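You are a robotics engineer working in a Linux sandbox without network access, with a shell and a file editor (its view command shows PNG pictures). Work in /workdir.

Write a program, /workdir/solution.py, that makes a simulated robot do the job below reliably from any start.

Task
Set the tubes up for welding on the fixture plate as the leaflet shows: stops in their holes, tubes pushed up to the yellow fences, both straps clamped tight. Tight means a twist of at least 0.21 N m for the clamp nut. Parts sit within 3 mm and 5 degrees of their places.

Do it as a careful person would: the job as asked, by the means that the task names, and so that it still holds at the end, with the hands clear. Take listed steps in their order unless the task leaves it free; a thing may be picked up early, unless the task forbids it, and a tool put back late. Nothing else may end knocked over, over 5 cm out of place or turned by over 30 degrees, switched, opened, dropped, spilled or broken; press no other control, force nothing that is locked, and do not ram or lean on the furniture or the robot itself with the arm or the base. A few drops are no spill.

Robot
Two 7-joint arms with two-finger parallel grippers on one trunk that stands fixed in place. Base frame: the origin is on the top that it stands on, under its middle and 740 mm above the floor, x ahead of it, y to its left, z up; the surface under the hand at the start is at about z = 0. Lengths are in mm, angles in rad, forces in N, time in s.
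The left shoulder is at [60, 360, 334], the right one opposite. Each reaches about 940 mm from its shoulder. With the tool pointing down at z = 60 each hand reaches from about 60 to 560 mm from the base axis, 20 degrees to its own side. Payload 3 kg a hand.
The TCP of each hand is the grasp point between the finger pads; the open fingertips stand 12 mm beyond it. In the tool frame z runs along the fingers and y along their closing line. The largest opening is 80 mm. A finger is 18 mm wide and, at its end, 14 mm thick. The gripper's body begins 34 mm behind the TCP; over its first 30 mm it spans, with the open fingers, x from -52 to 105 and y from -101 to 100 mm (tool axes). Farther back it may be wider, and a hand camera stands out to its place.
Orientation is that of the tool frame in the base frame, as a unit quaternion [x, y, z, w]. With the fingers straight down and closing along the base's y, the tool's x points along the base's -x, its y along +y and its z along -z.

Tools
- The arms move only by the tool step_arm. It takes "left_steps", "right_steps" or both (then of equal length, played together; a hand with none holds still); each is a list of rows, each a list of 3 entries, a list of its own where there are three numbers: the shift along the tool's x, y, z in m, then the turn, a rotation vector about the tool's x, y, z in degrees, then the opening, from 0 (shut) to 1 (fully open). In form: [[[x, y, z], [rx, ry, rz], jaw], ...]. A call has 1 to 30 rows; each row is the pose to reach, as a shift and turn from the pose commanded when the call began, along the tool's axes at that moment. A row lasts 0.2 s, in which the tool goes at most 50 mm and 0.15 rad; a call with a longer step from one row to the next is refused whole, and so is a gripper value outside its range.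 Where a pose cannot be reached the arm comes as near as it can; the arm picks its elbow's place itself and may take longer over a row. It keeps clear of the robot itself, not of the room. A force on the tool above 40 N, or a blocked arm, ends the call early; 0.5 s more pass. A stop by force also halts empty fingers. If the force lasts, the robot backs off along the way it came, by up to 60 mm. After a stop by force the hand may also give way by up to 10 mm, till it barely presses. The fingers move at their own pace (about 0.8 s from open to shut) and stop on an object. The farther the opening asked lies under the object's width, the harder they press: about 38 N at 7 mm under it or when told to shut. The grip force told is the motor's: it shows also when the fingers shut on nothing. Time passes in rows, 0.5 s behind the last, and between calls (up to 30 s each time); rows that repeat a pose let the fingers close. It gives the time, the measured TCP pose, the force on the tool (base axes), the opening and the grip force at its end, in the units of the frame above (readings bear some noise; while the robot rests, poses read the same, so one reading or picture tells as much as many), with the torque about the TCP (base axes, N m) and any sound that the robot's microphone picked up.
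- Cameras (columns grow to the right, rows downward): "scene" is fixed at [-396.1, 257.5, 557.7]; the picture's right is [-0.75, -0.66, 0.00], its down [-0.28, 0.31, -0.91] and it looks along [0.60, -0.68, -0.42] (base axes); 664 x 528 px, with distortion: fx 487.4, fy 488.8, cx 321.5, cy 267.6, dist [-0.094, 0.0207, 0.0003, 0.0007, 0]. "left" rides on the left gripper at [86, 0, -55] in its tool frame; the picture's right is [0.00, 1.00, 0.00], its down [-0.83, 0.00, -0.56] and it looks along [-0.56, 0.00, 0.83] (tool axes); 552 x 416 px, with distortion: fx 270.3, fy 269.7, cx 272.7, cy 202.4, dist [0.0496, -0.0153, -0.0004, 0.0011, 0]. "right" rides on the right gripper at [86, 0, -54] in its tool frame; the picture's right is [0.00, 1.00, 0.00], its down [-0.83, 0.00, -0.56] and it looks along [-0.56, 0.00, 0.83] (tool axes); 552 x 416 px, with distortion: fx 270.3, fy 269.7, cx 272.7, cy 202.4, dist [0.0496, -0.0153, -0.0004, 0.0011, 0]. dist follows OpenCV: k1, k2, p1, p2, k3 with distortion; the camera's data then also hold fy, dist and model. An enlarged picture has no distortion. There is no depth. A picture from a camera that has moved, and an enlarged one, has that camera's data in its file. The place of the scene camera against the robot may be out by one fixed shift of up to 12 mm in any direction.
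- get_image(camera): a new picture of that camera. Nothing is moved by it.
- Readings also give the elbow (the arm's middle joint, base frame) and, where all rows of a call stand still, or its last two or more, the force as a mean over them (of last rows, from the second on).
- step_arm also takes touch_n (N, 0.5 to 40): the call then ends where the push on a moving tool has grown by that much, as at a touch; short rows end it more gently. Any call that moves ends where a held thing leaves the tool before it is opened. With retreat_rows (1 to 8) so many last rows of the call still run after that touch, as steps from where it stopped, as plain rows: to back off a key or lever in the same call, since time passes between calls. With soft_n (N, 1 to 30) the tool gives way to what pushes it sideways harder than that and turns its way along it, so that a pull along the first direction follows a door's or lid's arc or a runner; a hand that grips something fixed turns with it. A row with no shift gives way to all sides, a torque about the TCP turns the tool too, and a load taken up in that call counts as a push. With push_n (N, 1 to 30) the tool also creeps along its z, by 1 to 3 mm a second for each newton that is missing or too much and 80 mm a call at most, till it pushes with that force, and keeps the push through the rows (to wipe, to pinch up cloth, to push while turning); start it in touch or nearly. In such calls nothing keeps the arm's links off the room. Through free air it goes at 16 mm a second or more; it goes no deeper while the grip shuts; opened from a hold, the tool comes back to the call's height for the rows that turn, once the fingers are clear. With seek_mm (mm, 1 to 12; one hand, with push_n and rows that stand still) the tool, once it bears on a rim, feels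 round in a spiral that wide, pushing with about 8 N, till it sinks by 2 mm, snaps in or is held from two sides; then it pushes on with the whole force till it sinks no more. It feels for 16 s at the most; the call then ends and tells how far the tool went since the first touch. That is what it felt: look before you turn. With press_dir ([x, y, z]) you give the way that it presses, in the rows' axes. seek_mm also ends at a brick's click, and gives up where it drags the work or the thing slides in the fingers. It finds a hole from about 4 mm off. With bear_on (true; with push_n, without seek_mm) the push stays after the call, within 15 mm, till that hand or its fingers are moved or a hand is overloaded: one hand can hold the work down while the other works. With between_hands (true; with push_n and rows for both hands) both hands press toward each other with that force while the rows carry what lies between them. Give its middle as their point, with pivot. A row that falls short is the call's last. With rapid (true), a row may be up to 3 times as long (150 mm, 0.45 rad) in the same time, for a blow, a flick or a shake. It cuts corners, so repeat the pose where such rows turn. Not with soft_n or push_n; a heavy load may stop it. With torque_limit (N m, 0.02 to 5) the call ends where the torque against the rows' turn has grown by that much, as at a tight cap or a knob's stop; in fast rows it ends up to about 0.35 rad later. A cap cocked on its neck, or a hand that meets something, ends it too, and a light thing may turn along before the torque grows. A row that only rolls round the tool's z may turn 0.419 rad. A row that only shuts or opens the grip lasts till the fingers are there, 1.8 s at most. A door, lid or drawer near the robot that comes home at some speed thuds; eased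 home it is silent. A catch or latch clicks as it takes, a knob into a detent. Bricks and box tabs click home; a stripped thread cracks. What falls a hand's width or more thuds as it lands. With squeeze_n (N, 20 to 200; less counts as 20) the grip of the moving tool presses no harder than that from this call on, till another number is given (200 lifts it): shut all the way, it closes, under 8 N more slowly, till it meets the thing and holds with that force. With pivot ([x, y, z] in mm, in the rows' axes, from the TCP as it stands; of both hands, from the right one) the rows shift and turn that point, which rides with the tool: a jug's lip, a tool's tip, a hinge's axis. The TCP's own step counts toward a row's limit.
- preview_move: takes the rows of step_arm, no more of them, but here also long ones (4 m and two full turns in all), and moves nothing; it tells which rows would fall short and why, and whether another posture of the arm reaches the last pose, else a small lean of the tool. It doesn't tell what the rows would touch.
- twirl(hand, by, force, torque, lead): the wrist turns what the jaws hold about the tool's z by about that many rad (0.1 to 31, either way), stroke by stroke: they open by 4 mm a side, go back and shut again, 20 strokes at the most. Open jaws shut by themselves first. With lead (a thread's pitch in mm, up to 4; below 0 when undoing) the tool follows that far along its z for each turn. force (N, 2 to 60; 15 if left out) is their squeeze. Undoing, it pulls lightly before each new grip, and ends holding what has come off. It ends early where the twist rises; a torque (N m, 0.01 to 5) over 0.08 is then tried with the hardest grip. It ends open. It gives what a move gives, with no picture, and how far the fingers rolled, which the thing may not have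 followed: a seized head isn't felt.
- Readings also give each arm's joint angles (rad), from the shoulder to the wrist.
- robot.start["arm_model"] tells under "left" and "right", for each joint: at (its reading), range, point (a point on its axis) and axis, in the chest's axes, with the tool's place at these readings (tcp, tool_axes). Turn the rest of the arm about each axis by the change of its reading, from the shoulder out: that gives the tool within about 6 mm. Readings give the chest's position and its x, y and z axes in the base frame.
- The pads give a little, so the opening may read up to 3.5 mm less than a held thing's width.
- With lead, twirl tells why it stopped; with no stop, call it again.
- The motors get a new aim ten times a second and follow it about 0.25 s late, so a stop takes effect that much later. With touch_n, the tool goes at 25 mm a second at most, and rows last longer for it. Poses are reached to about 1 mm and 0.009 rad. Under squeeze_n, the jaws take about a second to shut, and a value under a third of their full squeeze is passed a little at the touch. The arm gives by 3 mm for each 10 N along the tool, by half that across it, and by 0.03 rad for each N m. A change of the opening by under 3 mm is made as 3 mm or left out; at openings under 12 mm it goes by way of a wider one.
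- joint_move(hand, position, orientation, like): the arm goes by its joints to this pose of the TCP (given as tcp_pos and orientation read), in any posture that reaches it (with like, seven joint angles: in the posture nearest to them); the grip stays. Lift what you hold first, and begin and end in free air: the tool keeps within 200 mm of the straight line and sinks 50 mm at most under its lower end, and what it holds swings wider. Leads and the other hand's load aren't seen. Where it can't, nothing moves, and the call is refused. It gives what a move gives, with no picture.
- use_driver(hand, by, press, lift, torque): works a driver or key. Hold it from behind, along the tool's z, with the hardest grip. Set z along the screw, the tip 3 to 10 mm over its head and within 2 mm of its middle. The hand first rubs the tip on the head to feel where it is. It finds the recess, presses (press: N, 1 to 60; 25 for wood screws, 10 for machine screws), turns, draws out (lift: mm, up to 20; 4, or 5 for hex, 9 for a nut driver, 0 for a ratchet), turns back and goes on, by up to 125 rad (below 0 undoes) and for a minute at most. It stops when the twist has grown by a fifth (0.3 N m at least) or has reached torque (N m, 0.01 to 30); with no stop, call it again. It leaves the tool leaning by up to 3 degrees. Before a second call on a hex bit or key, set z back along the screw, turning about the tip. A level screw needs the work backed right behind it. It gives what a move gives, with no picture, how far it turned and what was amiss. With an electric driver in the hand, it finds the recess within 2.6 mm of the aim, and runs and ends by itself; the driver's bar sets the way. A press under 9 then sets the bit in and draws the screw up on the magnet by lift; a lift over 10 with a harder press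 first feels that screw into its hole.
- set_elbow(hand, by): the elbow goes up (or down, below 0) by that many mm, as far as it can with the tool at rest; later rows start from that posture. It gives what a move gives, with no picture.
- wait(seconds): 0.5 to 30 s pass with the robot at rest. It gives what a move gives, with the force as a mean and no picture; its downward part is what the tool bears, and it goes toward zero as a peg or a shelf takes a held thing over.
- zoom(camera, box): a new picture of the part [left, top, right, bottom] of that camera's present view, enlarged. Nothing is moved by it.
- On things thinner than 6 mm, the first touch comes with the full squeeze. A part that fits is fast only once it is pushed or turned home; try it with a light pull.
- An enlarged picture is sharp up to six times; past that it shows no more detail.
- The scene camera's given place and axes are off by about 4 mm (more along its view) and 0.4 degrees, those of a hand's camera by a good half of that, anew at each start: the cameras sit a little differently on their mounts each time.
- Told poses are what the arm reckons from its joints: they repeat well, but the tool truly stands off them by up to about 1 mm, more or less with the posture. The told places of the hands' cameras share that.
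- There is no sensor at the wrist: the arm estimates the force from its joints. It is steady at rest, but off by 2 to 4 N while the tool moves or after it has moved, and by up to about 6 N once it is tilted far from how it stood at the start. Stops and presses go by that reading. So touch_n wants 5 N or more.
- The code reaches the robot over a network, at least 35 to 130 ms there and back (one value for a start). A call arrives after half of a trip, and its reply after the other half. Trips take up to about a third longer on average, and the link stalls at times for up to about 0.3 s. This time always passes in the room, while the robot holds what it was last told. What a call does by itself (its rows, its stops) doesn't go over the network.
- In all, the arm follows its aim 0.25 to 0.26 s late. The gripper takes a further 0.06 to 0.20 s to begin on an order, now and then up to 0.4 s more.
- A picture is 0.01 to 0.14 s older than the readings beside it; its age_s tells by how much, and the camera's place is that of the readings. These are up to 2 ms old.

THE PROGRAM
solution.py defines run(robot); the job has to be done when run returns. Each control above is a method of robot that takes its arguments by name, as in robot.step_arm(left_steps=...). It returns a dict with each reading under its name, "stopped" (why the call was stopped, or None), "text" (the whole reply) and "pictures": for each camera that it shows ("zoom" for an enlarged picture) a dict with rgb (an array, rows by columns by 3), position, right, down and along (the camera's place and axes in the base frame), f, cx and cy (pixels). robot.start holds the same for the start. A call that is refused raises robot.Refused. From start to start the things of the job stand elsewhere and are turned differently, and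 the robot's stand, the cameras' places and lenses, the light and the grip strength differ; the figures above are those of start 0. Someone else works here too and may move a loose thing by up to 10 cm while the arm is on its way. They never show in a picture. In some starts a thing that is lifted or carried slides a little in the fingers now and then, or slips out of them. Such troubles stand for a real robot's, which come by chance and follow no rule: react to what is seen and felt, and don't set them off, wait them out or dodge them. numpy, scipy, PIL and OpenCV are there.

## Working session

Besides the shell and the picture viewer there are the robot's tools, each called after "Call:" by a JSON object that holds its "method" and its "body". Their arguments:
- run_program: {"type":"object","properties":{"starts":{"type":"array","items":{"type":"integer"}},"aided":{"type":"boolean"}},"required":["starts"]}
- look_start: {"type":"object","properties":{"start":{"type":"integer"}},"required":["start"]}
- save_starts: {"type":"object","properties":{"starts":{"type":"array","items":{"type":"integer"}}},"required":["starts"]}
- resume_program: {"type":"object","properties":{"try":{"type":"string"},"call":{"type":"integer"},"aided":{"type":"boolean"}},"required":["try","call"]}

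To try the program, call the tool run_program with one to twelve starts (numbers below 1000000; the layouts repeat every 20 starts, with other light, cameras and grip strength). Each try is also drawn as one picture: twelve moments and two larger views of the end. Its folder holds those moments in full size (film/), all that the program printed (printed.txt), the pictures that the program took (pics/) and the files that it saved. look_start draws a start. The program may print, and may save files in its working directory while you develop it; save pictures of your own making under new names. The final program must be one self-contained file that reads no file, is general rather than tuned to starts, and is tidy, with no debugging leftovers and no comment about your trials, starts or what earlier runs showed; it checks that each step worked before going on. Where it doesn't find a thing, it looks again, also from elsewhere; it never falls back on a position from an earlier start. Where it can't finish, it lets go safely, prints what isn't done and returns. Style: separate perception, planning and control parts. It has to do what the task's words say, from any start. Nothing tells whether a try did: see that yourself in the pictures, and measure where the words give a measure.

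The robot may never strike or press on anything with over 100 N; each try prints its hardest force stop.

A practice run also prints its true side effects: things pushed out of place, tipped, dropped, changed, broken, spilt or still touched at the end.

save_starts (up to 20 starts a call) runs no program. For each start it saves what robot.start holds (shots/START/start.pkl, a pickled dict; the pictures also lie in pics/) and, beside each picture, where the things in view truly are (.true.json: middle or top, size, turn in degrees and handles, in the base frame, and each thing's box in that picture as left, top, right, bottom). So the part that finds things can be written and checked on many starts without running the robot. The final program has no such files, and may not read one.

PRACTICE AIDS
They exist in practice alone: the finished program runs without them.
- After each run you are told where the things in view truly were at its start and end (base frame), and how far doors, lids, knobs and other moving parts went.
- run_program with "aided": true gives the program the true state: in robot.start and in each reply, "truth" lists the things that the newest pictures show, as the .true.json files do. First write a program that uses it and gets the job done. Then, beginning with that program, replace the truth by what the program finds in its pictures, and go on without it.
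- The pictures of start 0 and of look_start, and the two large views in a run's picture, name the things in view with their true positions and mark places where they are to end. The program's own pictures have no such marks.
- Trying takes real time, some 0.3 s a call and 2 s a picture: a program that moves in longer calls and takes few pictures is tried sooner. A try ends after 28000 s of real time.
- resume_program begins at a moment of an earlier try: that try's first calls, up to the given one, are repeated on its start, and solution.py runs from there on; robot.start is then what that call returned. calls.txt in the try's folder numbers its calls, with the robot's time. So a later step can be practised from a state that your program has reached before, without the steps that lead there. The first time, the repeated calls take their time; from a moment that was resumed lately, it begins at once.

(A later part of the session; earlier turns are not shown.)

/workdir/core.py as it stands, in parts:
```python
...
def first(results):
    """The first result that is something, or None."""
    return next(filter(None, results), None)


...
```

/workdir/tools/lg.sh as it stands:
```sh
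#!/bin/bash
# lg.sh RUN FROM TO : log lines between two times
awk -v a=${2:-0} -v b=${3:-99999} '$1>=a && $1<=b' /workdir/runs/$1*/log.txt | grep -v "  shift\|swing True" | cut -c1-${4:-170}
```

```bash
cd /workdir && ls runs | tail -12 && tools/lg.sh 032_start68 200 480 190 | grep -v "roll" | tail -50
```

```text
030_start48
031_start55
032_start56
032_start57
032_start58
032_start60
032_start61
032_start62
032_start64
032_start68
032_start70
032_start72
 200 == put_in stop [ -50.  -250.    11.5] ck6
 200 pick the stop at (437, -503) cost 0.0 1.9 0.1 (437,-503,29.2 y0 p0) -> (315,-615,37.7 y30 p0) open 40.0 40.0
 202   settle v23 stop m 0.95 s 0.40 d [-0.34  0.49 -0.  ] at [ 436.6  -502.31   23.18] e 0.60
 207   descend gap -0.1 off [-0.3   0.11] cmd [ 0.1  -0.01 -0.22] deg 0.36 F [-0.8 -0.7  1.3] 
 210   picked w 22.4 F [ 0.8 -0.4  0.2]
 212   held v24 m 0.63 s 0.54 d [-0.23  0.01 -0.68] deg [-0.01  0.06 -0.  ] e 0.60
 218   descend gap 0.7 off [-0.03 -0.29] cmd [ 0.33 -0.21  0.22] deg 0.31 F [-0.6 -2.1  0.7] 
 220 == put_in long tube [ 25.5 -99.5  12.5] ck7
 220 pick the long tube at (275, -76) cost 0.0 0.1 2.2 (275,-76,20.2 y176 p0) -> (370,-473,40.2 y90 p0) open 41.0 31.0
 226   settle v25 long tube m 0.98 s 0.78 d [-0.73 -1.03 -0.  ] at [274.13 -77.08  12.68] e 1.00
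 231   descend gap 0.6 off [-0.03 -0.12] cmd [0.23 0.11 0.38] deg 0.29 F [0.  0.3 1. ] 
 234   picked w 25.5 F [ 0.9 -0.5 -3.7]
 238   held v26 m 0.88 s 0.32 d [-0.   -0.17 -0.  ] deg [-0.02  0.   -0.13] e 0.60
 243   descend gap 0.2 off [0.09 0.12] cmd [-0.39 -0.62 -0.3 ] deg 0.27 F [-1.  -1.4 -0.7] 
 251   inspect v27 long tube [-21.07  -9.21   0.  ] deg -0.51
 251 shove () the long tube at (370, -473) [ 0.08  9.4  -0.  ] (368,-629,39.2 y89 p0) cost 0.1
 260   play False [ 368.2 -629.    58. ] want [ 368.42 -628.78   43.18] F [-0.7 -1.9 -0.1] in row 12 : changed by as much as was asked
 261   play False [ 368.1 -629.    57.8] want [ 368.42 -628.78   43.18] F [-0.5 -0.7 -0.3] in row 3 : changed by as much as was asked
 261   descend gap 18.6 off [-0.32 -0.22] cmd [-0.32 -0.22 18.62] deg 0.24 F [-0.5 -0.7 -0.3] in row 3 : changed by as much as was asked
 261 PRINT Looking again: the fingers met something beside the long tube at (370, -473).
 294   review v33 True lo(-24.7,-13.9,0.1)
 294 stock v33 15s [0, 1, 3, 2, 2] plate [ 365.21 -364.57   20.18] clutter []
 311   inspect v34 long tube [-24.73 -20.53  -0.  ] deg -0.19
 311 shove () the long tube at (366, -485) [ 0.06 20.61  0.  ] (366,-640,39.2 y89 p0) cost 0.1
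 320   play False [ 365.7 -640.    57.7] want [ 365.64 -640.1    43.18] F [-0.5 -0.4 -0.3] in row 12 : passed its limit at 40 N (the readings are from after the stop)
 322   play False [ 366.  -640.    57.6] want [ 365.64 -640.1    43.18] F [ 0.3 -0.7  0.5] in row 3 : changed by as much as was asked
 322   descend gap 18.4 off [0.36 0.1 ] cmd [ 0.36  0.1  18.42] deg 0.19 F [ 0.3 -0.7  0.5] in row 3 : changed by as much as was asked
 322 PRINT Looking again: the fingers met something beside the long tube at (366, -485).
 348   review v40 True lo(-25.0,-18.5,0.3)
 348 stock v40 19s [0, 1, 3, 2, 2] plate [ 365.21 -364.57   20.18] clutter []
 366   inspect v41 long tube [-24.99 -20.68  -0.  ] deg -0.47
 366 shove () the long tube at (366, -485) [ 0.16 20.89  0.  ] (365,-640,39.2 y89 p0) cost 0.1
 375   play False [ 364.7 -640.2   57.9] want [ 364.63 -640.25   43.18] F [-0.1 -0.5 -0.3] in row 12 : changed by as much as was asked
 376   play False [ 364.7 -640.4   57.9] want [ 364.63 -640.25   43.18] F [ 0.4 -0.6 -0.7] in row 3 : changed by as much as was asked
 376   descend gap 18.7 off [ 0.07 -0.15] cmd [ 0.07 -0.15 18.72] deg 0.29 F [ 0.4 -0.6 -0.7] in row 3 : changed by as much as was asked
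 376 PRINT Looking again: the fingers met something beside the long tube at (366, -485).
 408   review v47 True lo(-24.6,-23.5,0.1)
 408 stock v47 60s [0, 1, 3, 2, 1] plate [ 365.21 -364.57   20.18] clutter [[-31.0, -655.0, 62.0]]
 444   review v53 True lo(-24.6,-24.0,0.1)
 444 stock v53 44s [0, 1, 3, 2, 2] plate [ 365.21 -364.57   20.18] clutter [[-31.0, -655.0, 62.0]]
 469   inspect v54 long tube [-24.29 -20.81  -0.  ] deg -0.27
 469 shove () the long tube at (366, -485) [ 0.09 20.93  0.  ] (366,-640,39.2 y89 p0) cost 0.1
 479   play False [ 366.  -640.4   58. ] want [ 365.85 -640.39   43.18] F [-0.1 -0.8  0. ] in row 12 : changed by as much as was asked
 480   play False [ 366.3 -640.3   57.9] want [ 365.85 -640.39   43.18] F [0.6 0.3 0.5] in row 3 : changed by as much as was asked
 480   descend gap 18.7 off [0.45 0.09] cmd [ 0.45  0.09 18.72] deg 0.18 F [0.6 0.3 0.5] in row 3 : changed by as much as was asked
 480 PRINT Looking again: the fingers met something beside the long tube at (366, -485).
```

```bash
cd /workdir && export OMP_NUM_THREADS=1 && cat tools/dv.py && python3 tools/dv.py 032_start68 26 27 34 41
```

```text
import sys; sys.path.insert(0,'/workdir/tools')
from tp import *
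KN={k.name:k for k in KINDS}
def getv(run,n):
    d=pickle.load(open(glob.glob(f'/workdir/runs/{run}*')[0]+'/v%03d.pkl'%n,'rb'))
    v=View(d,Pose(d['tool_p'],d['tool_R']),d['opening'],d['wood'],d['mount']); v.d=d
    v.parts=[Part(KN[k],Pose(p,R),s or None) for k,p,R,s in d['parts']]
    v.plate=d['plate'] and Pose(*d['plate'])
    v.held=d['held'] and Part(KN[d['held'][0]],v.tool@Pose(*d['held'][1:]))
    return v
def big(v,parts,k=2):
    im=cv2.resize(v.rgb[:,:,::-1].clip(0,255).astype(np.uint8),None,fx=k,fy=k,interpolation=cv2.INTER_CUBIC)
    m=cv2.resize(v.open,None,fx=k,fy=k); im[(m>0.2)&(m<0.8)]=(255,0,255)
    for p,c in parts:
        for u in (v.project(part_edges(p,v.eye).points)+0.5)*k-0.5: cv2.circle(im,(int(u[0]+.5),int(u[1]+.5)),1,c,-1)
    return im
if __name__=='__main__':
    ims=[]
    for n in sys.argv[2:]:
        v=getv(sys.argv[1],int(n)); ims.append(cv2.resize(big(v,[(p,(0,255,0)) for p in v.parts]+([(v.held,(0,255,255))] if v.held else []),k=1 if len(sys.argv)>4 else 2),(552,416) if len(sys.argv)>4 else (828,624),interpolation=cv2.INTER_AREA))
    w=3 if len(ims)>4 else 2
    ims+=[ims[0]*0]*(-len(ims)%w)
    cv2.imwrite('/workdir/v/t.png',np.vstack([np.hstack(ims[i:i+w]) for i in range(0,len(ims),w)]))
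```

View /workdir/v/t.png

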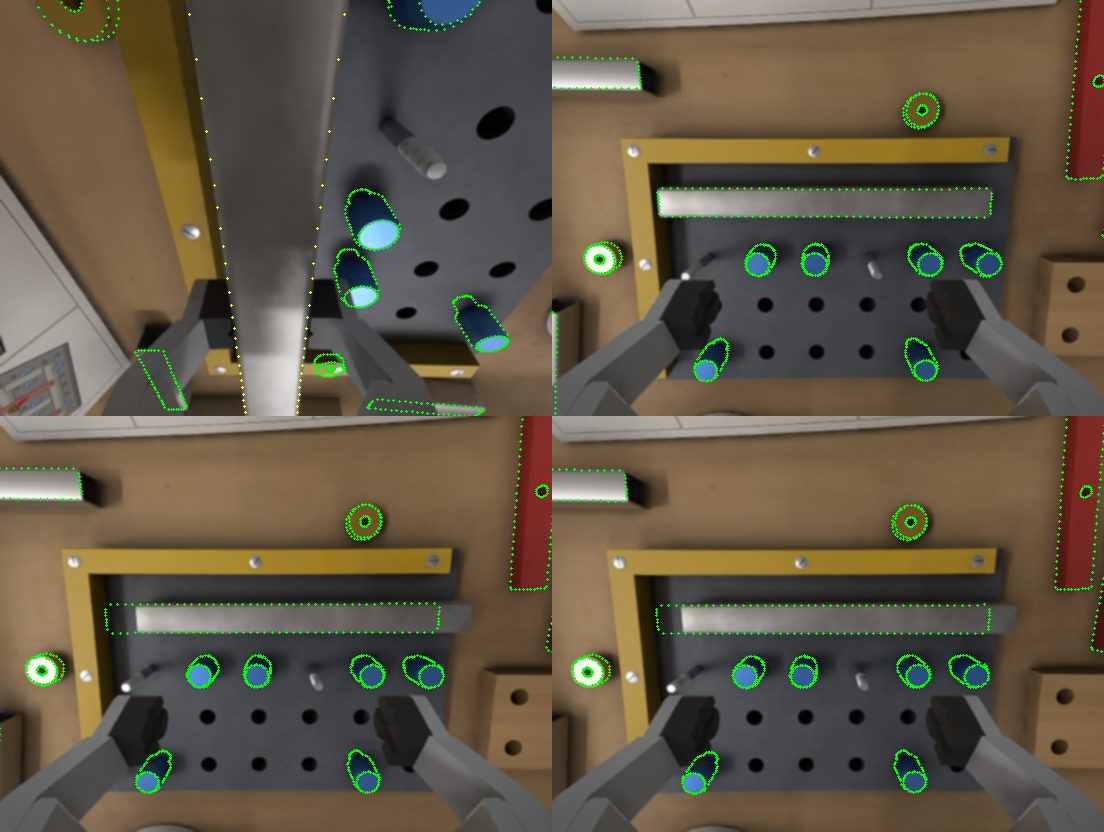

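```bash
cd /workdir && cat src/30_views.py
```

```text
# ======================================================================================
# Perception: pictures and the outlines in them
# ======================================================================================

TUBE_CORNER = 0.6        # by which the rounding takes a tube's bright top in
SOFT_OUTLINE = 0.7       # over which the sheen on a stop blurs its outline
UNSEEN_ENDS = 0.6        # what the ends of a bar count for where they are not in view
GLARE = 0.8              # the contrast at which brightness tells an edge better than colour
FINGER_HULLS = [box_surface((-11, 11), (-1.5, 16), (-8, 14), 30),
                np.vstack([box_surface((-11, 11), (4, 16), (-6, 10), 30),
                           box_surface((-13, 13), (8, 30), (-36, -20), 30)])]


def log_chroma(rgb):
    level = np.log(rgb + 4.0)
    return np.stack([level[..., 0] - level[..., 1], level[..., 2] - level[..., 1]], -1)


def wood_chroma(picture):
    """The bench's colour under the present light, against which other colours are told."""
    chroma = log_chroma(cv2.GaussianBlur(picture["rgb"].astype(np.float32), (0, 0), 1.5))
    chroma = chroma.reshape(-1, 2)
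    warmth = chroma[:, 0] - chroma[:, 1]
    middle = np.median(chroma[warmth > np.percentile(warmth, 70)], 0)
    for _ in range(5):
        middle = np.median(chroma[np.linalg.norm(chroma - middle, axis=1) < 0.12], 0)
    return middle


def ramp(value, low, high):
    return np.clip((value - low) / (high - low), 0, 1).astype(np.float32)


class View:
    """A picture of the hand camera, with the camera's pose and maps of its colours."""

    def __init__(self, picture, tool, opening, wood, mount):
        axes = np.c_[picture["right"], picture["down"], picture["along"]]
        self.told = Pose(picture["position"], Rotation.from_matrix(axes).as_matrix())
        self.tool, self.camera = tool, self.told.nudged(mount)
        self.focal = np.array([picture["f"], picture.get("fy", picture["f"])])
        self.centre = np.array([picture["cx"], picture["cy"]])
        self.distortion = np.array(picture.get("dist", np.zeros(5)), float)
        self.rgb = cv2.GaussianBlur(picture["rgb"].astype(np.float32), (0, 0), 0.8)
        self.light = cv2.GaussianBlur((picture["rgb"] / np.float32(255)) ** 2.2, (0, 0), 0.8)
        self.chroma = (log_chroma(self.rgb) - wood).astype(np.float32)
        red, blue = np.moveaxis(self.chroma, -1, 0)
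        self.colours = {
            "blue": ramp(blue - red, 0.68, 0.95),
            "red": ramp(red, 0.3, 0.5),
            "brass": ramp(-blue, 0.14, 0.28) * ramp(-abs(red), -0.35, -0.25),
            "steel": ramp(blue - red, 0.2, 0.34) * ramp(red - blue, -0.9, -0.7),
            "wood": ramp(-abs(blue + 0.03), -0.2, -0.13) * ramp(-abs(red), -0.16, -0.09)}
        self.open = self.beside_fingers(opening)

    def beside_fingers(self, opening):
        mask = np.zeros(self.rgb.shape[:2], np.uint8)
        mask[2:-2, 2:-2] = 1
        for hull, side in itertools.product(FINGER_HULLS, (1, -1)):
            corners = self.project(self.tool((hull + (0, opening / 2, 0)) * (1, side, 1)))
            cv2.fillConvexPoly(mask, cv2.convexHull(corners.round().astype(np.int32)), 0)
        return mask.astype(np.float32)

    @property
    def eye(self):
        return self.camera.p

    def project(self, points):
        local = (points - self.eye) @ self.camera.R
        xy = local[..., :2] / np.maximum(local[..., 2:], 0.05 * np.abs(local).sum(-1)[..., None])
        x, y = np.moveaxis(np.clip(xy, -1.3, 1.3), -1, 0)
        k1, k2, p1, p2, _ = self.distortion
        r2 = x * x + y * y
        bend = np.stack([2 * p1 * x * y + p2 * (r2 + 2 * x * x),
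                         2 * p2 * x * y + p1 * (r2 + 2 * y * y)], -1)
        return (xy * (1 + k1 * r2 + k2 * r2 * r2)[..., None] + bend) * self.focal + self.centre

    def rays(self, pixels):
        """Directions through the pixels, in the camera's own axes."""
        xy = ((np.asarray(pixels, float) - self.centre) / self.focal).reshape(-1, 1, 2)
        xy = cv2.undistortPoints(xy, np.eye(3), self.distortion).reshape(-1, 2)
        return np.c_[xy, np.ones(len(xy))]

    def sample(self, points, *images):
        """The images' values at a two-dimensional array of points; zero outside the picture."""
        pixels = self.project(points).astype(np.float32)
        return [cv2.remap(image, pixels, None, cv2.INTER_LINEAR) for image in images]

    def pixel_size(self, points):
        return np.linalg.norm(points - self.eye, axis=-1) / self.focal[0]

    def sees(self, points, solids):
        """Which points are in the picture, with neither fingers nor solids before them."""
        seen = self.sample(points[None], self.open)[0][0] > 0.99
        back = self.eye - points[seen]
        seen[seen] = free_run(points[seen], unit(back), solids) > np.linalg.norm(back, axis=1)
        return seen

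    def clear_of(self, solids, floor=0.0):
        """The mask of the picture where it looks past fingers and solids down to a level."""
        rows, columns = self.open.shape
        pixels = np.stack(np.meshgrid(np.arange(1.5, columns, 4), np.arange(1.5, rows, 4)), -1)
        ways = unit(self.rays(pixels.reshape(-1, 2))) @ self.camera.R.T
        run = np.minimum(free_run(self.eye[None], ways, solids), 5000)
        clear = (self.eye[2] + run * ways[:, 2] < floor + 0.5).reshape(pixels.shape[:2])
        clear = cv2.resize(clear.astype(np.float32), (columns, rows))
        return cv2.erode((clear > 0.9) * self.open, np.ones((3, 3)))


def on_level(camera, rays, z):
    """Where the rays of a camera meet the level z."""
    rays = rays @ camera.R.T
    return camera.p + rays * ((z - camera.p[2]) / rays[:, 2:])


def free_run(starts, directions, solids):
    """How far each ray runs before it meets one of the solids."""
    run = np.full(len(directions), np.inf)
    for solid in solids:
        half = np.array(solid.half)
        start, way = (starts - solid.pose.p) @ solid.pose.R, directions @ solid.pose.R + 1e-9
        a, b = (-half - start) / way, (half - start) / way
        enter, leave = np.maximum(np.minimum(a, b).max(1), 0.5), np.maximum(a, b).min(1)
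        if solid.rounding:
            flat = (way[:, :2] ** 2).sum(1)
            nearest = np.clip(-(start[:, :2] * way[:, :2]).sum(1) / flat, enter, leave)
            miss = np.linalg.norm(start[:, :2] + nearest[:, None] * way[:, :2], axis=1)
            leave = np.where(miss < half[0], leave, -1)
        run = np.where(enter < leave, np.minimum(run, enter), run)
    return run


@dataclass
class Edges:
    """Points on edges, with the direction across each edge as the eye sees it."""
    points: np.ndarray
    across: np.ndarray       # away from the thing
    outer: np.ndarray        # whether the background lies beyond the edge

    def __getitem__(self, chosen):
        return Edges(self.points[chosen], self.across[chosen], self.outer[chosen])

    @staticmethod
    def joined(pieces):
        return Edges(*(np.concatenate([getattr(piece, name) for piece in pieces])
                       for name in ("points", "across", "outer")))


def edge_piece(frame, eye, points, along, away, outer):
    """Edge points given in a frame, from the direction along the edge and one away from it."""
    across = unit(np.cross(along, points - frame.inverse()(eye)))
    across = across * np.sign((across * away).sum(-1, keepdims=True) + 1e-9)
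    return Edges(frame(points), across @ frame.R.T, np.broadcast_to(outer, len(points)))


def circle(count):
    angles = np.arange(count) * 2 * np.pi / count
    return np.c_[np.cos(angles), np.sin(angles), np.zeros(count)]


def turned_edges(frame, eye, profile):
    """The outline of a convex turned shape and the rim of its top; profile lists (r, z) upward."""
    local, radial, pieces = frame.inverse()(eye), circle(28), []
    slopes = [(0, -1)] + [(b[1] - a[1], a[0] - b[0]) for a, b in zip(profile, profile[1:])] + [(0, 1)]
    normals = [unit(r * radial + z * UP) for r, z in slopes]
    for k, (radius, z) in enumerate(profile):
        points = radius * radial + z * UP
        below, above = (((local - points) * n).sum(1) > 0 for n in normals[k:k + 2])
        outer = below != above
        away = np.where(outer[:, None], normals[k] + normals[k + 1], radial)
        piece = edge_piece(frame, eye, points, np.cross(UP, radial), away, outer)
        pieces.append(piece[outer | (above & (k == len(profile) - 1))])
    (radius, low), (_, high) = profile[:2]
    if np.hypot(*local[:2]) > radius:
        spread = np.arccos(radius / np.hypot(*local[:2]))
        for angle in np.arctan2(local[1], local[0]) + np.array([spread, -spread]):
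            away = rot_z(angle)[:, 0]
            line = radius * away + np.outer(np.arange(low + 1.5, high - 1, 3), UP)
            pieces.append(edge_piece(frame, eye, line, UP, away, True))
    return Edges.joined(pieces)


def bar_edges(solid, eye):
    """The outline of a box."""
    half, local, axes, pieces = np.array(solid.half), solid.pose.inverse()(eye), np.eye(3), []
    for k, a, b in itertools.product(range(3), (1, -1), (1, -1)):
        i, j = (k + 1) % 3, (k + 2) % 3
        if (a * local[i] > half[i]) != (b * local[j] > half[j]):
            away = a * axes[i] + b * axes[j]
            spots = np.linspace(-1, 1, (int(half[0] / 3), 7, 3)[k]) * (half[k] - 2)
            pieces.append(edge_piece(solid.pose, eye, away * half + np.outer(spots, axes[k]),
                                     axes[k], away, True))
    return Edges.joined(pieces)


def top_edges(solid, eye):
    """The edges of a tube's top; its sides mirror the bench and cannot be told from it."""
    (length, width, height), (x, y, _), pieces = solid.half, np.eye(3), []
    for side in (1, -1):
        line = np.outer(np.linspace(4 - length, length - 4, int(length / 3)), x)
        corner = (0, side * (width - TUBE_CORNER), height - TUBE_CORNER)
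        pieces.append(edge_piece(solid.pose, eye, line + corner, x, side * y, True))
        line = np.outer(np.linspace(4 - width, width - 4, 7), y)
        pieces.append(edge_piece(solid.pose, eye, line + (side * length, 0, height), y, side * x,
                                 side * solid.pose.inverse()(eye)[0] < length))
    return Edges.joined(pieces)


def bore_edges(frame, eye, radius, count=16):
    """The rim of a hole round the frame's origin."""
    radial = circle(count)
    return edge_piece(frame, eye, radius * radial, np.cross(UP, radial), -radial, False)


def part_edges(part, eye):
    kind, solids = part.kind, part.solids
    if kind is STOP:
        pieces = []
        for profile, other in zip(STOP_PROFILES, solids[::-1]):
            piece = turned_edges(part.pose, eye, profile)
            beyond = piece.points + 1.5 * piece.across
            way = unit(eye - beyond)
            hidden = np.isfinite(free_run(beyond - 60 * way, way, [other]))
            pieces.append(piece[~hidden | (~piece.outer & (other is solids[1]))])
    elif kind is NUT:
        pieces = [turned_edges(part.pose, eye, NUT_PROFILE)]
    else:
        pieces = [(bar_edges if kind is STRAP else top_edges)(solids[0], eye)]
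    if kind.bore and part.is_upright:
        pieces.append(bore_edges(part.pose @ Pose(kind.half[2] * UP), eye, kind.bore / 2))
    return Edges.joined(pieces)


def find_edges(view, edges, colour, reach):
    """How far across from each expected edge the picture has one, and whether it has one."""
    pixel = np.maximum(view.pixel_size(edges.points), SOFT_OUTLINE * (colour == "blue"))
    count = int(np.clip(2 * reach / np.median(pixel), 5, 60))
    steps = np.arange(-count - 4, count + 5) / 2
    line = edges.points[:, None] + (pixel[:, None] * steps)[..., None] * edges.across[:, None]
    light, chroma, inside, free = view.sample(line, view.light, view.chroma,
                                              view.colours[colour or "steel"], view.open)
    slope = np.linalg.norm(light[:, 5:-3] - light[:, 3:-5], axis=-1)
    contrast = slope / (light[:, 4:-4].mean(-1) + 0.02)
    fitting = in_view = (free[:, :-8] > 0.99) & (free[:, 8:] > 0.99)
    if colour:
        ends = 1 - (0.6 if colour == "steel" else 0.9) * inside[:, 8:] * edges.outer[:, None]
        fitting = fitting * inside[:, :-8] * ends
    if colour not in (None, "steel"):
        change = np.linalg.norm(chroma[:, 5:-3] - chroma[:, 3:-5], axis=-1)
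        glaring = (contrast * inside[:, :-8]).max(1) > np.maximum(GLARE, 6 * change.max(1))
        fitting[glaring] = (in_view * inside[:, :-8])[glaring]
        by_colour = edges.outer & ~glaring
        slope[by_colour], contrast[by_colour] = change[by_colour], 2 * change[by_colour]
    peak = np.zeros(slope.shape, bool)
    peak[:, 1:-1] = (slope[:, 1:-1] >= slope[:, :-2]) & (slope[:, 1:-1] >= slope[:, 2:])
    strength = np.minimum(contrast, 0.7) * fitting * peak
    best = (strength * np.exp(-(steps[4:-4] * 2 / count) ** 2)).argmax(1).clip(1, 2 * count - 1)
    rows = np.arange(len(best))
    before, at, after = (slope[rows, best + d] for d in (-1, 0, 1))
    between_samples = np.clip((before - after) / (2 * (before - 2 * at + after) - 1e-9), -0.5, 0.5)
    return (best - count + between_samples) / 2 * pixel, strength[rows, best] > 0.055


@dataclass
class Fit:
    part: Part
    match: float             # the share of the outline in view that the pictures bear out
    seen: float              # the share of the outline that is in view, in the best picture
    ends: float = UNSEEN_ENDS    # as match, for the edges that fix a bar along its length


def fit_part(part, views, solids, freedom, reach, axes=None):
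    """Moves a part till its outline matches the views.

    freedom holds standard deviations for shifts and turns along the axes given.
    """
    axes, freedom = np.eye(3) if axes is None else axes, np.array(freedom, float)
    pose, moved = part.pose, np.zeros(6)
    solids = [s for s in solids if s.distance(pose.p) < 350]
    for share in (1, 1, 0.6, 0.35, 0.2, 0):
        rows, gaps, found, sizes, outer, seen = [], [], [], [], [], 0.0
        for view in views:
            edges = part_edges(Part(part.kind, pose), view.eye)
            pixel = view.pixel_size(edges.points)[:, None]
            visible = view.sees(edges.points + 2 * pixel * edges.across + 0.5 * UP, solids)
            visible &= view.sees(edges.points - 2 * pixel * edges.across, [])
            seen = max(seen, visible[edges.outer].mean())
            if visible.sum() >= 4:
                edges = edges[visible]
                gap, is_there = find_edges(view, edges, part.kind.colour, reach * share)
                rows.append(np.c_[edges.across @ axes,
                                  np.cross(edges.points - pose.p, edges.across) @ axes])
                gaps, found = gaps + [gap], found + [is_there]
                sizes, outer = sizes + [pixel[visible, 0]], outer + [edges.outer]
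        if not rows:
            return Fit(part, 0.0, seen)
        rows, gaps, found, sizes, outer = map(np.concatenate, (rows, gaps, found, sizes, outer))
        noise, step = 0.25 + 0.6 * sizes, np.zeros(6)
        for width in (noise + reach * share, noise + 0.4 * reach * share, noise + 0.2 * reach * share):
            weight = found / noise ** 2 / (1 + ((gaps - rows @ step) / width) ** 2) ** 2 / 4
            stiffness = rows.T @ (weight[:, None] * rows) + np.diag(1 / freedom ** 2)
            step = np.linalg.solve(stiffness, rows.T @ (weight * gaps) - moved / freedom ** 2)
        moved += step
        pose = Pose(pose.p + axes @ step[:3],
                    Rotation.from_rotvec(axes @ step[3:]).as_matrix() @ pose.R)
    close = found & (np.abs(gaps - rows @ step) < np.maximum(2.2 * noise, 1.1))
    fit = Fit(Part(part.kind, pose, part.seat), close[outer].mean() if outer.any() else 0.0, seen)
    lengthwise = close[np.abs(rows[:, :3] @ axes.T @ pose.R[:, 0]) > 0.3]
    if len(lengthwise) > 3 and part.seat is None and not part.kind.is_round:
        fit.ends = lengthwise.mean()
        fit.match = min(fit.match, 0.3 + fit.ends)
    return fit


def fit_lengthwise(part, *arguments):
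    """As fit_part; a bar whose sides are found, but not its ends, is tried further along."""
    fit = fit_part(part, *arguments)
    if fit.ends < 0.55 and fit.match >= 0.3 + fit.ends:
        for along in (10, -10, 20, -20, 31, -31, 42, -42):
            other = fit_part(Part(part.kind, fit.part.pose @ Pose((along, 0, 0))), *arguments)
            if other.ends > 0.7 and other.match > fit.match + 0.1:
                return other
    return fit
```

```bash
cd /workdir && grep -n "put_in long tube \[-123" runs/032_start58/log.txt runs/032_start70/log.txt runs/032_start61/log.txt; for s in 58 70 61; do echo == $s; awk '/put_in long tube \[-123/{f=1} f{print; n++} n>30{exit}' runs/032_start$s/log.txt | grep -v "  shift\|swing True\|held v\|settle\|picked" | cut -c1-165; done
```

```text
runs/032_start58/log.txt:109: 520 == put_in long tube [-123.5  -99.5   12.5] ck10
runs/032_start70/log.txt:86: 354 == put_in long tube [-123.5  -99.5   12.5] ck8
runs/032_start61/log.txt:90: 365 == put_in long tube [-123.5  -99.5   12.5] ck8
== 58
 520 == put_in long tube [-123.5  -99.5   12.5] ck10
 520 pick the long tube at (374, 5) cost 0.4 0.3 3.2 (362,4,20.1 y1 p0) -> (220,-486,40.1 y90 p0) open 41.0 35.0
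 532   descend gap -0.0 off [-0.88  0.07] cmd [-0.42 -0.07  0.13] deg 0.12 F [-0.6 -1.1  0.8] 
 552   play False [ 220.2 -488.    42. ] want [ 219.49 -487.68   40.22] F [ 0.1 -1.  -2.5] in row 6 : changed by as much as was asked
 553   play True [ 219.6 -486.9   41.5] want [ 219.49 -487.68   40.22] F [ 1.5 -0.1  7.8] 
 553   descend gap 1.9 off [0.15 0.69] cmd [ 0.04 -0.09  0.66] deg 0.56 F [ 1.5 -0.1  7.8] 
 564   inspect v50 long tube [  28.4  -112.31    0.  ] deg 0.29
 564 shove () the long tube at (220, -477) [ -0.6  112.45  -0.  ] (221,-632,39.1 y-89 p0) cost 0.7
 578   descend gap 0.1 off [-0.03 -0.35] cmd [-0.07  0.15 -0.17] deg 0.16 F [-0.5  0.   2.4] 
 585   play True [ 220.  -511.6   38.8] want [ 220.18 -509.61   39.13] F [-0.8 -7.8  0. ] 
 595   inspect v51 long tube [28.82 -0.47 -0.  ] deg 0.31
 595 shove (-1.2,) the long tube at (220, -365) [-30.72  -0.18   0.  ] (256,-440,49.0 y-89 p45) cost 6.6
 606   descend gap 0.3 off [-0.63 -0.36] cmd [-0.68 -0.64  0.07] deg 0.14 F [-0.8  0.5 -0.6] 
 609   play True [ 219.2 -440.    49.6] want [ 217.81 -440.56   48.98] F [3.5 0.5 0.2] 
 616 PRINT Looking again: the long tube at (190, -365) is not to be seen where it was put.
 636   review v58 False lo(-0.6,-0.4,0.0)
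 636 stock v58 87s [0, 0, 3, 2, 2] plate [ 315.03 -264.91   20.13] clutter [[-81.0, -622.0, 62.0]]
 671   inspect v59 long tube [-0.44 -0.52 -0.  ] deg -0.13
 675 PRINT Looking again: the long tube at (197, -372) is not to be seen where it was put.
 692   review v66 True lo(-1.0,-0.7,0.0) lo(10.3,-7.6,6.7)
 692 stock v66 39s [0, 0, 3, 2, 2] plate [ 315.03 -264.91   20.13] clutter []
 708 PRINT Looking again: the long tube at (202, -372) is not to be seen where it was put.
 727   review v73 True lo(-0.9,-0.4,0.0) lo(7.5,-4.8,6.9)
 727 stock v73 28s [0, 0, 3, 2, 2] plate [ 315.03 -264.91   20.13] clutter []
== 70
 354 == put_in long tube [-123.5  -99.5   12.5] ck8
 354 pick the long tube at (429, 5) cost 0.4 0.4 0.9 (417,7,20.2 y172 p0) -> (270,-386,40.2 y-89 p0) open 41.0 35.0
 364   descend gap 0.0 off [0.18 0.42] cmd [ 0.12 -0.22 -0.23] deg 0.23 F [-1.   1.2  0.1] 
 385   play False [ 270.  -385.7   43.1] want [ 269.58 -385.75   40.8 ] F [ 0.3  1.  -3.4] in row 6 : changed by as much as was asked
 386   play False [ 270.5 -386.1   43. ] want [ 269.58 -385.75   40.8 ] F [ 0.1  0.5 -3. ] in row 2 : changed by as much as was asked
 386   descend gap 2.4 off [ 0.86 -0.37] cmd [ 0.86 -0.37  2.4 ] deg 0.32 F [ 0.1  0.5 -3. ] in row 2 : changed by as much as was asked
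 396   inspect v34 long tube [29.16 -6.94  0.  ] deg 0.08
 396 shove () the long tube at (271, -371) [-0.01  6.99 -0.  ] (271,-527,39.2 y90 p0) cost 0.2
 408   descend gap -0.2 off [ 0.06 -0.23] cmd [0.03 0.03 0.17] deg 0.49 F [-1.5  1.7 -0.8] 
 410   play True [ 271.1 -511.6   39.1] want [ 270.91 -509.78   39.17] F [ 0.1 -4.1 -1. ] 
 420   inspect v35 long tube [29.28 -0.36  0.  ] deg -0.11
 420 shove (-1.2,) the long tube at (271, -365) [-31.18   0.06   0.  ] (306,-390,39.2 y89 p0) cost 2.5
 433   descend gap 0.6 off [-0.16 -0.  ] cmd [0.17 0.5  0.57] deg 0.19 F [ 0.6 -0.1 -0.6] 
 436   play True [ 267.1 -389.6   39. ] want [ 267.29 -389.63   39.17] F [1.  1.2 0.6] 
 446   inspect v36 long tube [ 0.01 -1.4   0.  ] deg -1.51
 446 shove (np.float64(0.7099977842191094),) the long tube at (242, -366) [-1.91  0.05  0.  ] (272,-367,39.2 y178 p0) cost 0.6
 459   descend gap -0.4 off [-0.23 -0.07] cmd [ 0.03 -0.13 -0.43] deg 0.38 F [-1.4  0.5 -0.2] 
 460   play True [ 260.  -366.3   39.4] want [ 260.42 -366.43   39.17] F [ 0.1 -0.1 -2.2] 
 470   inspect v37 long tube [-3.53 -1.24  0.  ] deg 0.57
 482   review v40 False lo(-0.2,-1.2,0.1) lo(-3.4,-1.4,0.6)
== 61
 365 == put_in long tube [-123.5  -99.5   12.5] ck8
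 365 pick the long tube at (525, -2) cost 0.4 0.5 0.9 (513,-2,19.8 y-177 p0) -> (269,-386,39.8 y-90 p0) open 41.0 35.0
 377   descend gap 0.8 off [-0.03 -0.08] cmd [ 0.23 -0.02  0.5 ] deg 0.27 F [ 1.2 -0.6  1.6] 
 397   play False [ 269.3 -386.1   41.4] want [ 268.64 -385.59   39.56] F [-0.1 -0.3 -3.3] in row 6 : changed by as much as was asked
 398   play True [ 269.  -385.4   40.9] want [ 268.64 -385.59   39.56] F [-1.  -0.5  2.7] 
 398   descend gap 1.1 off [0.33 0.04] cmd [-0.03 -0.14 -0.22] deg 0.33 F [-1.  -0.5  2.7] 
 410   inspect v34 long tube [27.39 -8.    0.  ] deg 0.41
 410 shove () the long tube at (268, -373) [-0.05  8.19 -0.  ] (269,-528,38.8 y90 p0) cost 0.2
 422   descend gap -0.1 off [-0.02  0.11] cmd [-0.08  0.19  0.2 ] deg 0.38 F [-0.7  0.7  0.3] 
 424   play True [ 269.3 -511.8   38.6] want [ 269.3  -509.81   38.8 ] F [-1.1 -8.5  0.1] 
 434   inspect v35 long tube [27.37 -0.54  0.  ] deg 0.62
 434 shove (-1.2,) the long tube at (268, -365) [-29.26  -0.29   0.  ] (303,-289,38.8 y90 p0) cost 2.6
 447   descend gap -0.1 off [ 0.16 -0.22] cmd [-0.06 -0.38 -0.3 ] deg 0.14 F [-0.5  0.1  2.1] 
 449   play False [ 292.1 -289.4   38.5] want [ 266.08 -289.65   38.8 ] F [ 0.4 -1.2  1.2] in row 5 : changed by as much as was asked
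 460 PRINT Looking again: the long tube at (239, -366) is not to be seen where it was put.
 478   review v42 False lo(-1.0,-0.3,0.2)
 478 stock v42 44s [0, 0, 3, 2, 2] plate [ 364.61 -265.29   19.8 ] clutter []
 495   inspect v43 long tube [-0.22 -0.78  0.  ] deg -0.12
 500   inspect v44 long tube [23.91 -0.77 -0.  ] deg 2.08
 500 shove () the long tube at (265, -365) [-0.06  1.64  0.  ] (270,-521,38.8 y92 p0) cost 0.2
 511   descend gap 0.1 off [-0.08 -0.02] cmd [ 0.18 -0.18  0.1 ] deg 0.15 F [0.5 0.5 0.7] 
 513   play False [ 270.  -512.2   38.8] want [ 270.05 -509.05   38.8 ] F [-0.5 -1.1  0.1] in row 5 : changed by as much as was asked
```

```bash
cd /workdir
awk '/put_in short tube/{f=1} f{print}' runs/032_start57/log.txt | grep -v "  shift\|swing True\|descend gap -\?0\|review" | cut -c1-175 | head -75
```

```text
 412 == put_in short tube [-49.   25.5  12.5] ck9
 412 pick the short tube at (324, -248) cost 3.4 0.3 2.9 (340,-266,28.8 y132 p0) -> (291,-340,54.3 y0 p0) open 41.0 41.0
 425   settle v39 short tube m 0.57 s 1.00 d [-2.09 -0.59  0.  ] at [ 321.85 -248.61   12.26] e 1.00
 425 PRINT Looking again: the short tube at (324, -248) is no longer there.
 449 stock v45 46s [0, 0, 3, 2, 2] plate [ 364.79 -365.05   19.76] clutter []
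 449 == put_in short tube [-49.   25.5  12.5] ck10
 449 pick the short tube at (323, -247) cost 3.4 0.2 2.9 (307,-230,28.8 y-47 p0) -> (291,-340,54.3 y0 p0) open 41.0 41.0
 474   settle v46 short tube m 1.00 s 1.00 d [ 0.25 -0.44  0.  ] at [ 323.39 -247.88   12.26] e 1.00
 482   picked w 25.1 F [ 0.2  2.4 -1.9]
 486   held v47 m 0.93 s 0.60 d [ 0.09 -0.13 -0.38] deg [-0.02 -0.23  0.1 ] e 0.86
 494 == put_in short tube [-49.  -75.   12.5] ck11
 494 pick the short tube at (476, -416) cost 4.0 2.4 0.1 (462,-449,24.8 y67 p0) -> (279,-440,44.8 y0 p0) open 31.0 41.0
 502   settle v48 short tube m 1.00 s 1.00 d [ 0.61 -0.14  0.  ] at [ 476.28 -416.31   12.26] e 1.00
 510   picked w 25.1 F [ 0.6 -0.8 -5.4]
 513   swing False [-1.44 -0.27  1.24  2.74  2.52  0.55 -2.08] [-1.13 -0.07  0.89  2.71  1.32  0.45 -1.71] stopped (right hand): the held thing left the tool; the commanded po
 513 PRINT Looking again: the short tube is not in the fingers.
 537 stock v54 24s [0, 0, 2, 2, 2] plate [ 364.79 -365.05   19.76] clutter []
 537 == put_in short tube [-49.  -75.   12.5] ck12
 537 freeing the strap at (420, -753) Transfer the strap at (420, -753) 0s
 537 freeing the short tube at (424, -805) Transfer the strap at (420, -753) 7s
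 537 pick the strap at (420, -753) cost 0.0 0.8 0.3 (420,-753,13.8 y8 p0) -> (92,-648,13.8 y90 p0) open 38.0 38.0
 561   settle v55 strap m 1.00 s 1.00 d [-0.38  0.79 -0.  ] at [ 419.14 -752.53    5.76] e 1.00
 569   picked w 21.8 F [ 1.7  0.1 -2.8]
 579   held v56 m 1.00 s 0.76 d [-0.87  0.2   0.48] deg [ 0.01 -0.07 -0.11] e 0.97
 587 freeing the short tube at (424, -807) Stroke the short tube at (424, -807) 5s
 587 drag the short tube at (424, -807) [ 0.72 24.99 -0.  ] (424,-807,36.8 y-91 p0) cost 0.5
 596   settle v57 short tube m 1.00 s 1.00 d [0.18 0.51 0.  ] at [ 424.01 -805.99   12.26] e 1.00
 603   bear True {} [ 424.4 -806.3   37.5] F [-0.87  4.74 13.97] 
 605   bear True {} [ 426.1 -785.6   37.7] F [-1.1 -4.6 16.9] 
 606   settle v58 short tube m 1.00 s 1.00 d [ 0.78 -1.76  0.  ] at [ 425.37 -782.76   12.26] e 1.00
 606 pick the short tube at (425, -783) cost 1.4 0.4 1.9 (401,-782,19.8 y-1 p0) -> (291,-440,39.8 y0 p0) open 41.0 41.0
 612   settle v59 short tube m 1.00 s 1.00 d [-0.26 -0.99  0.  ] at [ 425.11 -783.75   12.26] e 1.00
 620   play False [ 401.6 -782.3   75.1] want [ 401.54 -782.41   74.76] F [ 0.   1.3 -2.5] in row 5 : the held thing left the tool
 620 PRINT Looking again: the short tube is not in the fingers.
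 650 stock v65 33s [0, 0, 2, 2, 2] plate [ 364.79 -365.05   19.76] clutter [[-34.0, -654.0, 62.0]]
 650 == put_in short tube [-49.  -75.   12.5] ck13
 650 pick the short tube at (425, -779) cost 1.4 0.4 1.9 (401,-776,19.8 y-6 p0) -> (291,-440,39.8 y0 p0) open 41.0 41.0
 672   settle v66 short tube m 1.00 s 1.00 d [-0.19 -0.71  0.  ] at [ 424.61 -779.27   12.26] e 1.00
 680   picked w 25.3 F [ 1.9 -0.1 -1.7]
 687   held v67 m 0.76 s 0.45 d [-0.38  0.04 -1.1 ] deg [0.01 0.45 0.07] e 1.00
 691   play False [ 290.5 -441.4   54.8] want [ 291.16 -441.35   38.52] F [ 0.1  1.5 -3.4] in row 6 : the held thing left the tool
 691 PRINT Looking again: the short tube is not in the fingers.
 717 stock v73 101s [2, 0, 2, 2, 2] plate [ 364.79 -365.05   19.76] clutter []
 765 stock v79 83s [2, 0, 2, 2, 2] plate [ 364.79 -365.05   19.76] clutter []
 765 == put_in stop [-50.  -50.   11.5] ck14
 765 freeing the short tube at (316, -446) Transfer the short tube at (316, -446) 0s
 765 pick the short tube at (316, -446) cost 1.4 0.2 0.3 (293,-438,39.8 y-18 p0) -> (284,-192,19.8 y0 p0) open 41.0 41.0
 802   settle v80 short tube m 0.57 s 1.00 d [-3.73  3.47  0.  ] at [ 311.97 -442.06   32.26] e 0.93
 802 PRINT Looking again: the short tube at (316, -446) is no longer there.
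 835 stock v86 44s [2, 0, 2, 2, 2] plate [ 364.79 -365.05   19.76] clutter []
 835 == put_in stop [-50.  -50.   11.5] ck15
 835 freeing the short tube at (262, -541) Transfer the short tube at (262, -541) 0s
 835 pick the short tube at (262, -541) cost 0.0 0.3 0.3 (262,-541,39.8 y97 p0) -> (284,-192,19.8 y0 p0) open 41.0 41.0
 871   settle v87 short tube m 0.00 s 0.00 d [0. 0. 0.] at [ 262.15 -541.1    32.26] e 0.60
 871 PRINT Looking again: the short tube at (262, -541) is no longer there.
 901 stock v93 18s [2, 0, 2, 2, 2] plate [ 364.79 -365.05   19.76] clutter []
 901 == put_in stop [-50.  -50.   11.5] ck16
 901 freeing the short tube at (262, -541) Transfer the short tube at (262, -541) 0s
 901 pick the short tube at (262, -541) cost 0.0 0.7 0.3 (262,-541,39.8 y-82 p0) -> (308,-192,19.8 y180 p0) open 41.0 41.0
 923   settle v94 short tube m 1.00 s 0.43 d [-0.04 -0.    0.  ] at [ 262.24 -541.28   32.26] e 0.60
 931   picked w 25.3 F [ 1.9  1.4 -3.4]
 934   swing False [-0.58  0.31  1.14  2.34  2.78 -0.38  0.2 ] [-0.98  0.3   0.66  2.29  2.68 -0.59 -1.23] stopped (right hand): the force on the tool passed its limit at 64 N
 934 PRINT Looking again: the short tube is not in the fingers.
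 966 stock v100 37s [4, 1, 1, 2, 2] plate [ 364.79 -365.05   19.76] clutter [[-34.0, -655.0, 62.0]]
1017 stock v106 33s [4, 1, 2, 2, 2] plate [ 364.79 -365.05   19.76] clutter [[-34.0, -655.0, 62.0]]
1017 == put_in stop [-150.     0.    11.5] ck17
1017 freeing the long tube at (402, -462) Transfer the long tube at (402, -462) 0s
1017 pick the long tube at (402, -462) cost 0.0 0.0 0.3 (403,-463,66.2 y146 p-10) -> (308,-192,19.8 y180 p0) open 41.0 41.0
1053   settle v107 long tube m 0.90 s 0.76 d [-2.5   0.27 -0.  ] at [ 399.54 -461.77   58.8 ] e 1.00
1061   picked w 25.3 F [ 0.3  1.7 -4.4]
1070   held v108 m 1.00 s 0.35 d [-0.    0.16 -0.75] deg [ 0.02  0.36 -0.1 ] e 0.60
1077 freeing the short tube at (348, -416) NoneType None 2s
1077 freeing the stop at (369, -381) NoneType None 2s
1077 freeing the stop at (358, -531) NoneType None 2s
1077 PRINT Looking again: no stop can be gripped.
```

```bash
cd /workdir && sed -n '/^def plate_shift/,$p' src/35_survey.py | head -70; echo ......; sed -n '/^ON_A_LEVEL/,/^def plate_shift/p' src/35_survey.py | head -5; grep -n "^def \|^[A-Z_]* = " src/35_survey.py
```

```text
def plate_shift(view, scene):
    """By how much the plate's holes lie off their known places, as this posture has it."""
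    known, measured = measure_holes(view, scene.plate, scene.solids(), 2.5, 15)
    return np.median(measured - scene.plate(known), 0) if len(known) else np.zeros(3)


def fit_held(part, views):
    """Fits a part between the jaws, where it may have sunk, and a bar may have sagged.

    One picture tells its distance poorly, so unless it has clearly slid, the part is taken
    to sit as it was gripped.
    """
    closing = views[0].tool.R[:, 1]
    across = unit(np.cross(closing, UP))
    axes = np.c_[across, closing, np.cross(across, closing)]
    firm = fit_lengthwise(part, views, [], (0.6, 0.5, 1.2, 0.008, 0.01, 0.008), 6.0, axes)
    freedom = (0.6, 0.5, 4, 0.008, 0.01 if part.kind.is_round else 0.1, 0.008)
    slid = max((fit_part(Part(part.kind, part.pose.shifted(-drop * UP)), views, [], freedom, 6.0, axes)
                for drop in (0, 8)), key=lambda fit: fit.match)
    return slid if slid.match > firm.match + 0.3 else firm


def find_bare_bench(views, scene):
    """Points on a grid round which the bench top, or a loose part that lay on it, was seen."""
    lain_on = footprint([s for part in scene.loose() for s in part.solids], 8, 10)
    top = (wood_map(views)[0] | lain_on) & (MAP_Y < scene.plate.p[1] + WORK_WIDTH - 150)
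    top = cv2.erode(top.astype(np.uint8), disc(60 / CELL)) > 0
    return map_points(0)[::12, ::12][top[::12, ::12]]
......
ON_A_LEVEL = (20, 20, 1e-3, 1e-4, 1e-4, 0.3)


def dark_spots(view):
    """Where the picture has holes, at the level of the plate."""
7:HOLE_RADIUS = 8.0
8:BLOCK_HOLES = np.array([(x, y, 0.0) for x in (-25, 25) for y in (-50, 0, 50)])
9:CELL = 2.0
11:TALLEST = 280.0          # that a thing on the bench is taken to be
12:WORK_WIDTH = 500.0       # of the job's share of the bench, left of the plate
13:WALL_GAP = 4.0           # behind the bench's edge
14:ON_A_LEVEL = (20, 20, 1e-3, 1e-4, 1e-4, 0.3)
17:def dark_spots(view):
27:def match_holes(spots, pattern, least):
44:def rigid_fit(model, measured):
51:def find_plate(views):
59:def find_block(views, plate):
68:def measure_holes(view, plate, solids, reach, least=22):
93:def calibrate(views, plate):
122:def map_points(z):
126:def disc(diameter):
130:def bare_wood(view):
135:def wood_map(views):
141:def off_the_plate(view, plate):
149:def colour_map(views, masks, layers, z):
159:def footprint(solids, z, margin):
170:def blobs(mask, thinnest):
178:def find_bench(views):
189:def wood_edge(views, line, outward):
201:def wall_solids(bench):
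207:def on_bench(bench, margin):
213:def find_leaflets(views, bench, known):
236:def looks_like_paper(views, foot, width):
247:def find_clutter(views, bench, known):
269:def rounded(values, radius):
274:def likeness(values, kind):
293:def guesses(values, kind, floor, least):
301:def overlap(a, b):
308:def best_views(part, views, solids):
315:def fit_aslant(part, views, solids, rises):
325:def is_propped(part, solids):
332:def other_rests(part):
342:def settle(part, views, solids, reach=6.0):
356:def unseated(part, views, scene):
366:def suggested_parts(views, scene, fixed, found, kinds, heights, least):
385:def find_parts(views, scene):
419:def plate_shift(view, scene):
425:def fit_held(part, views):
441:def find_bare_bench(views, scene):
```

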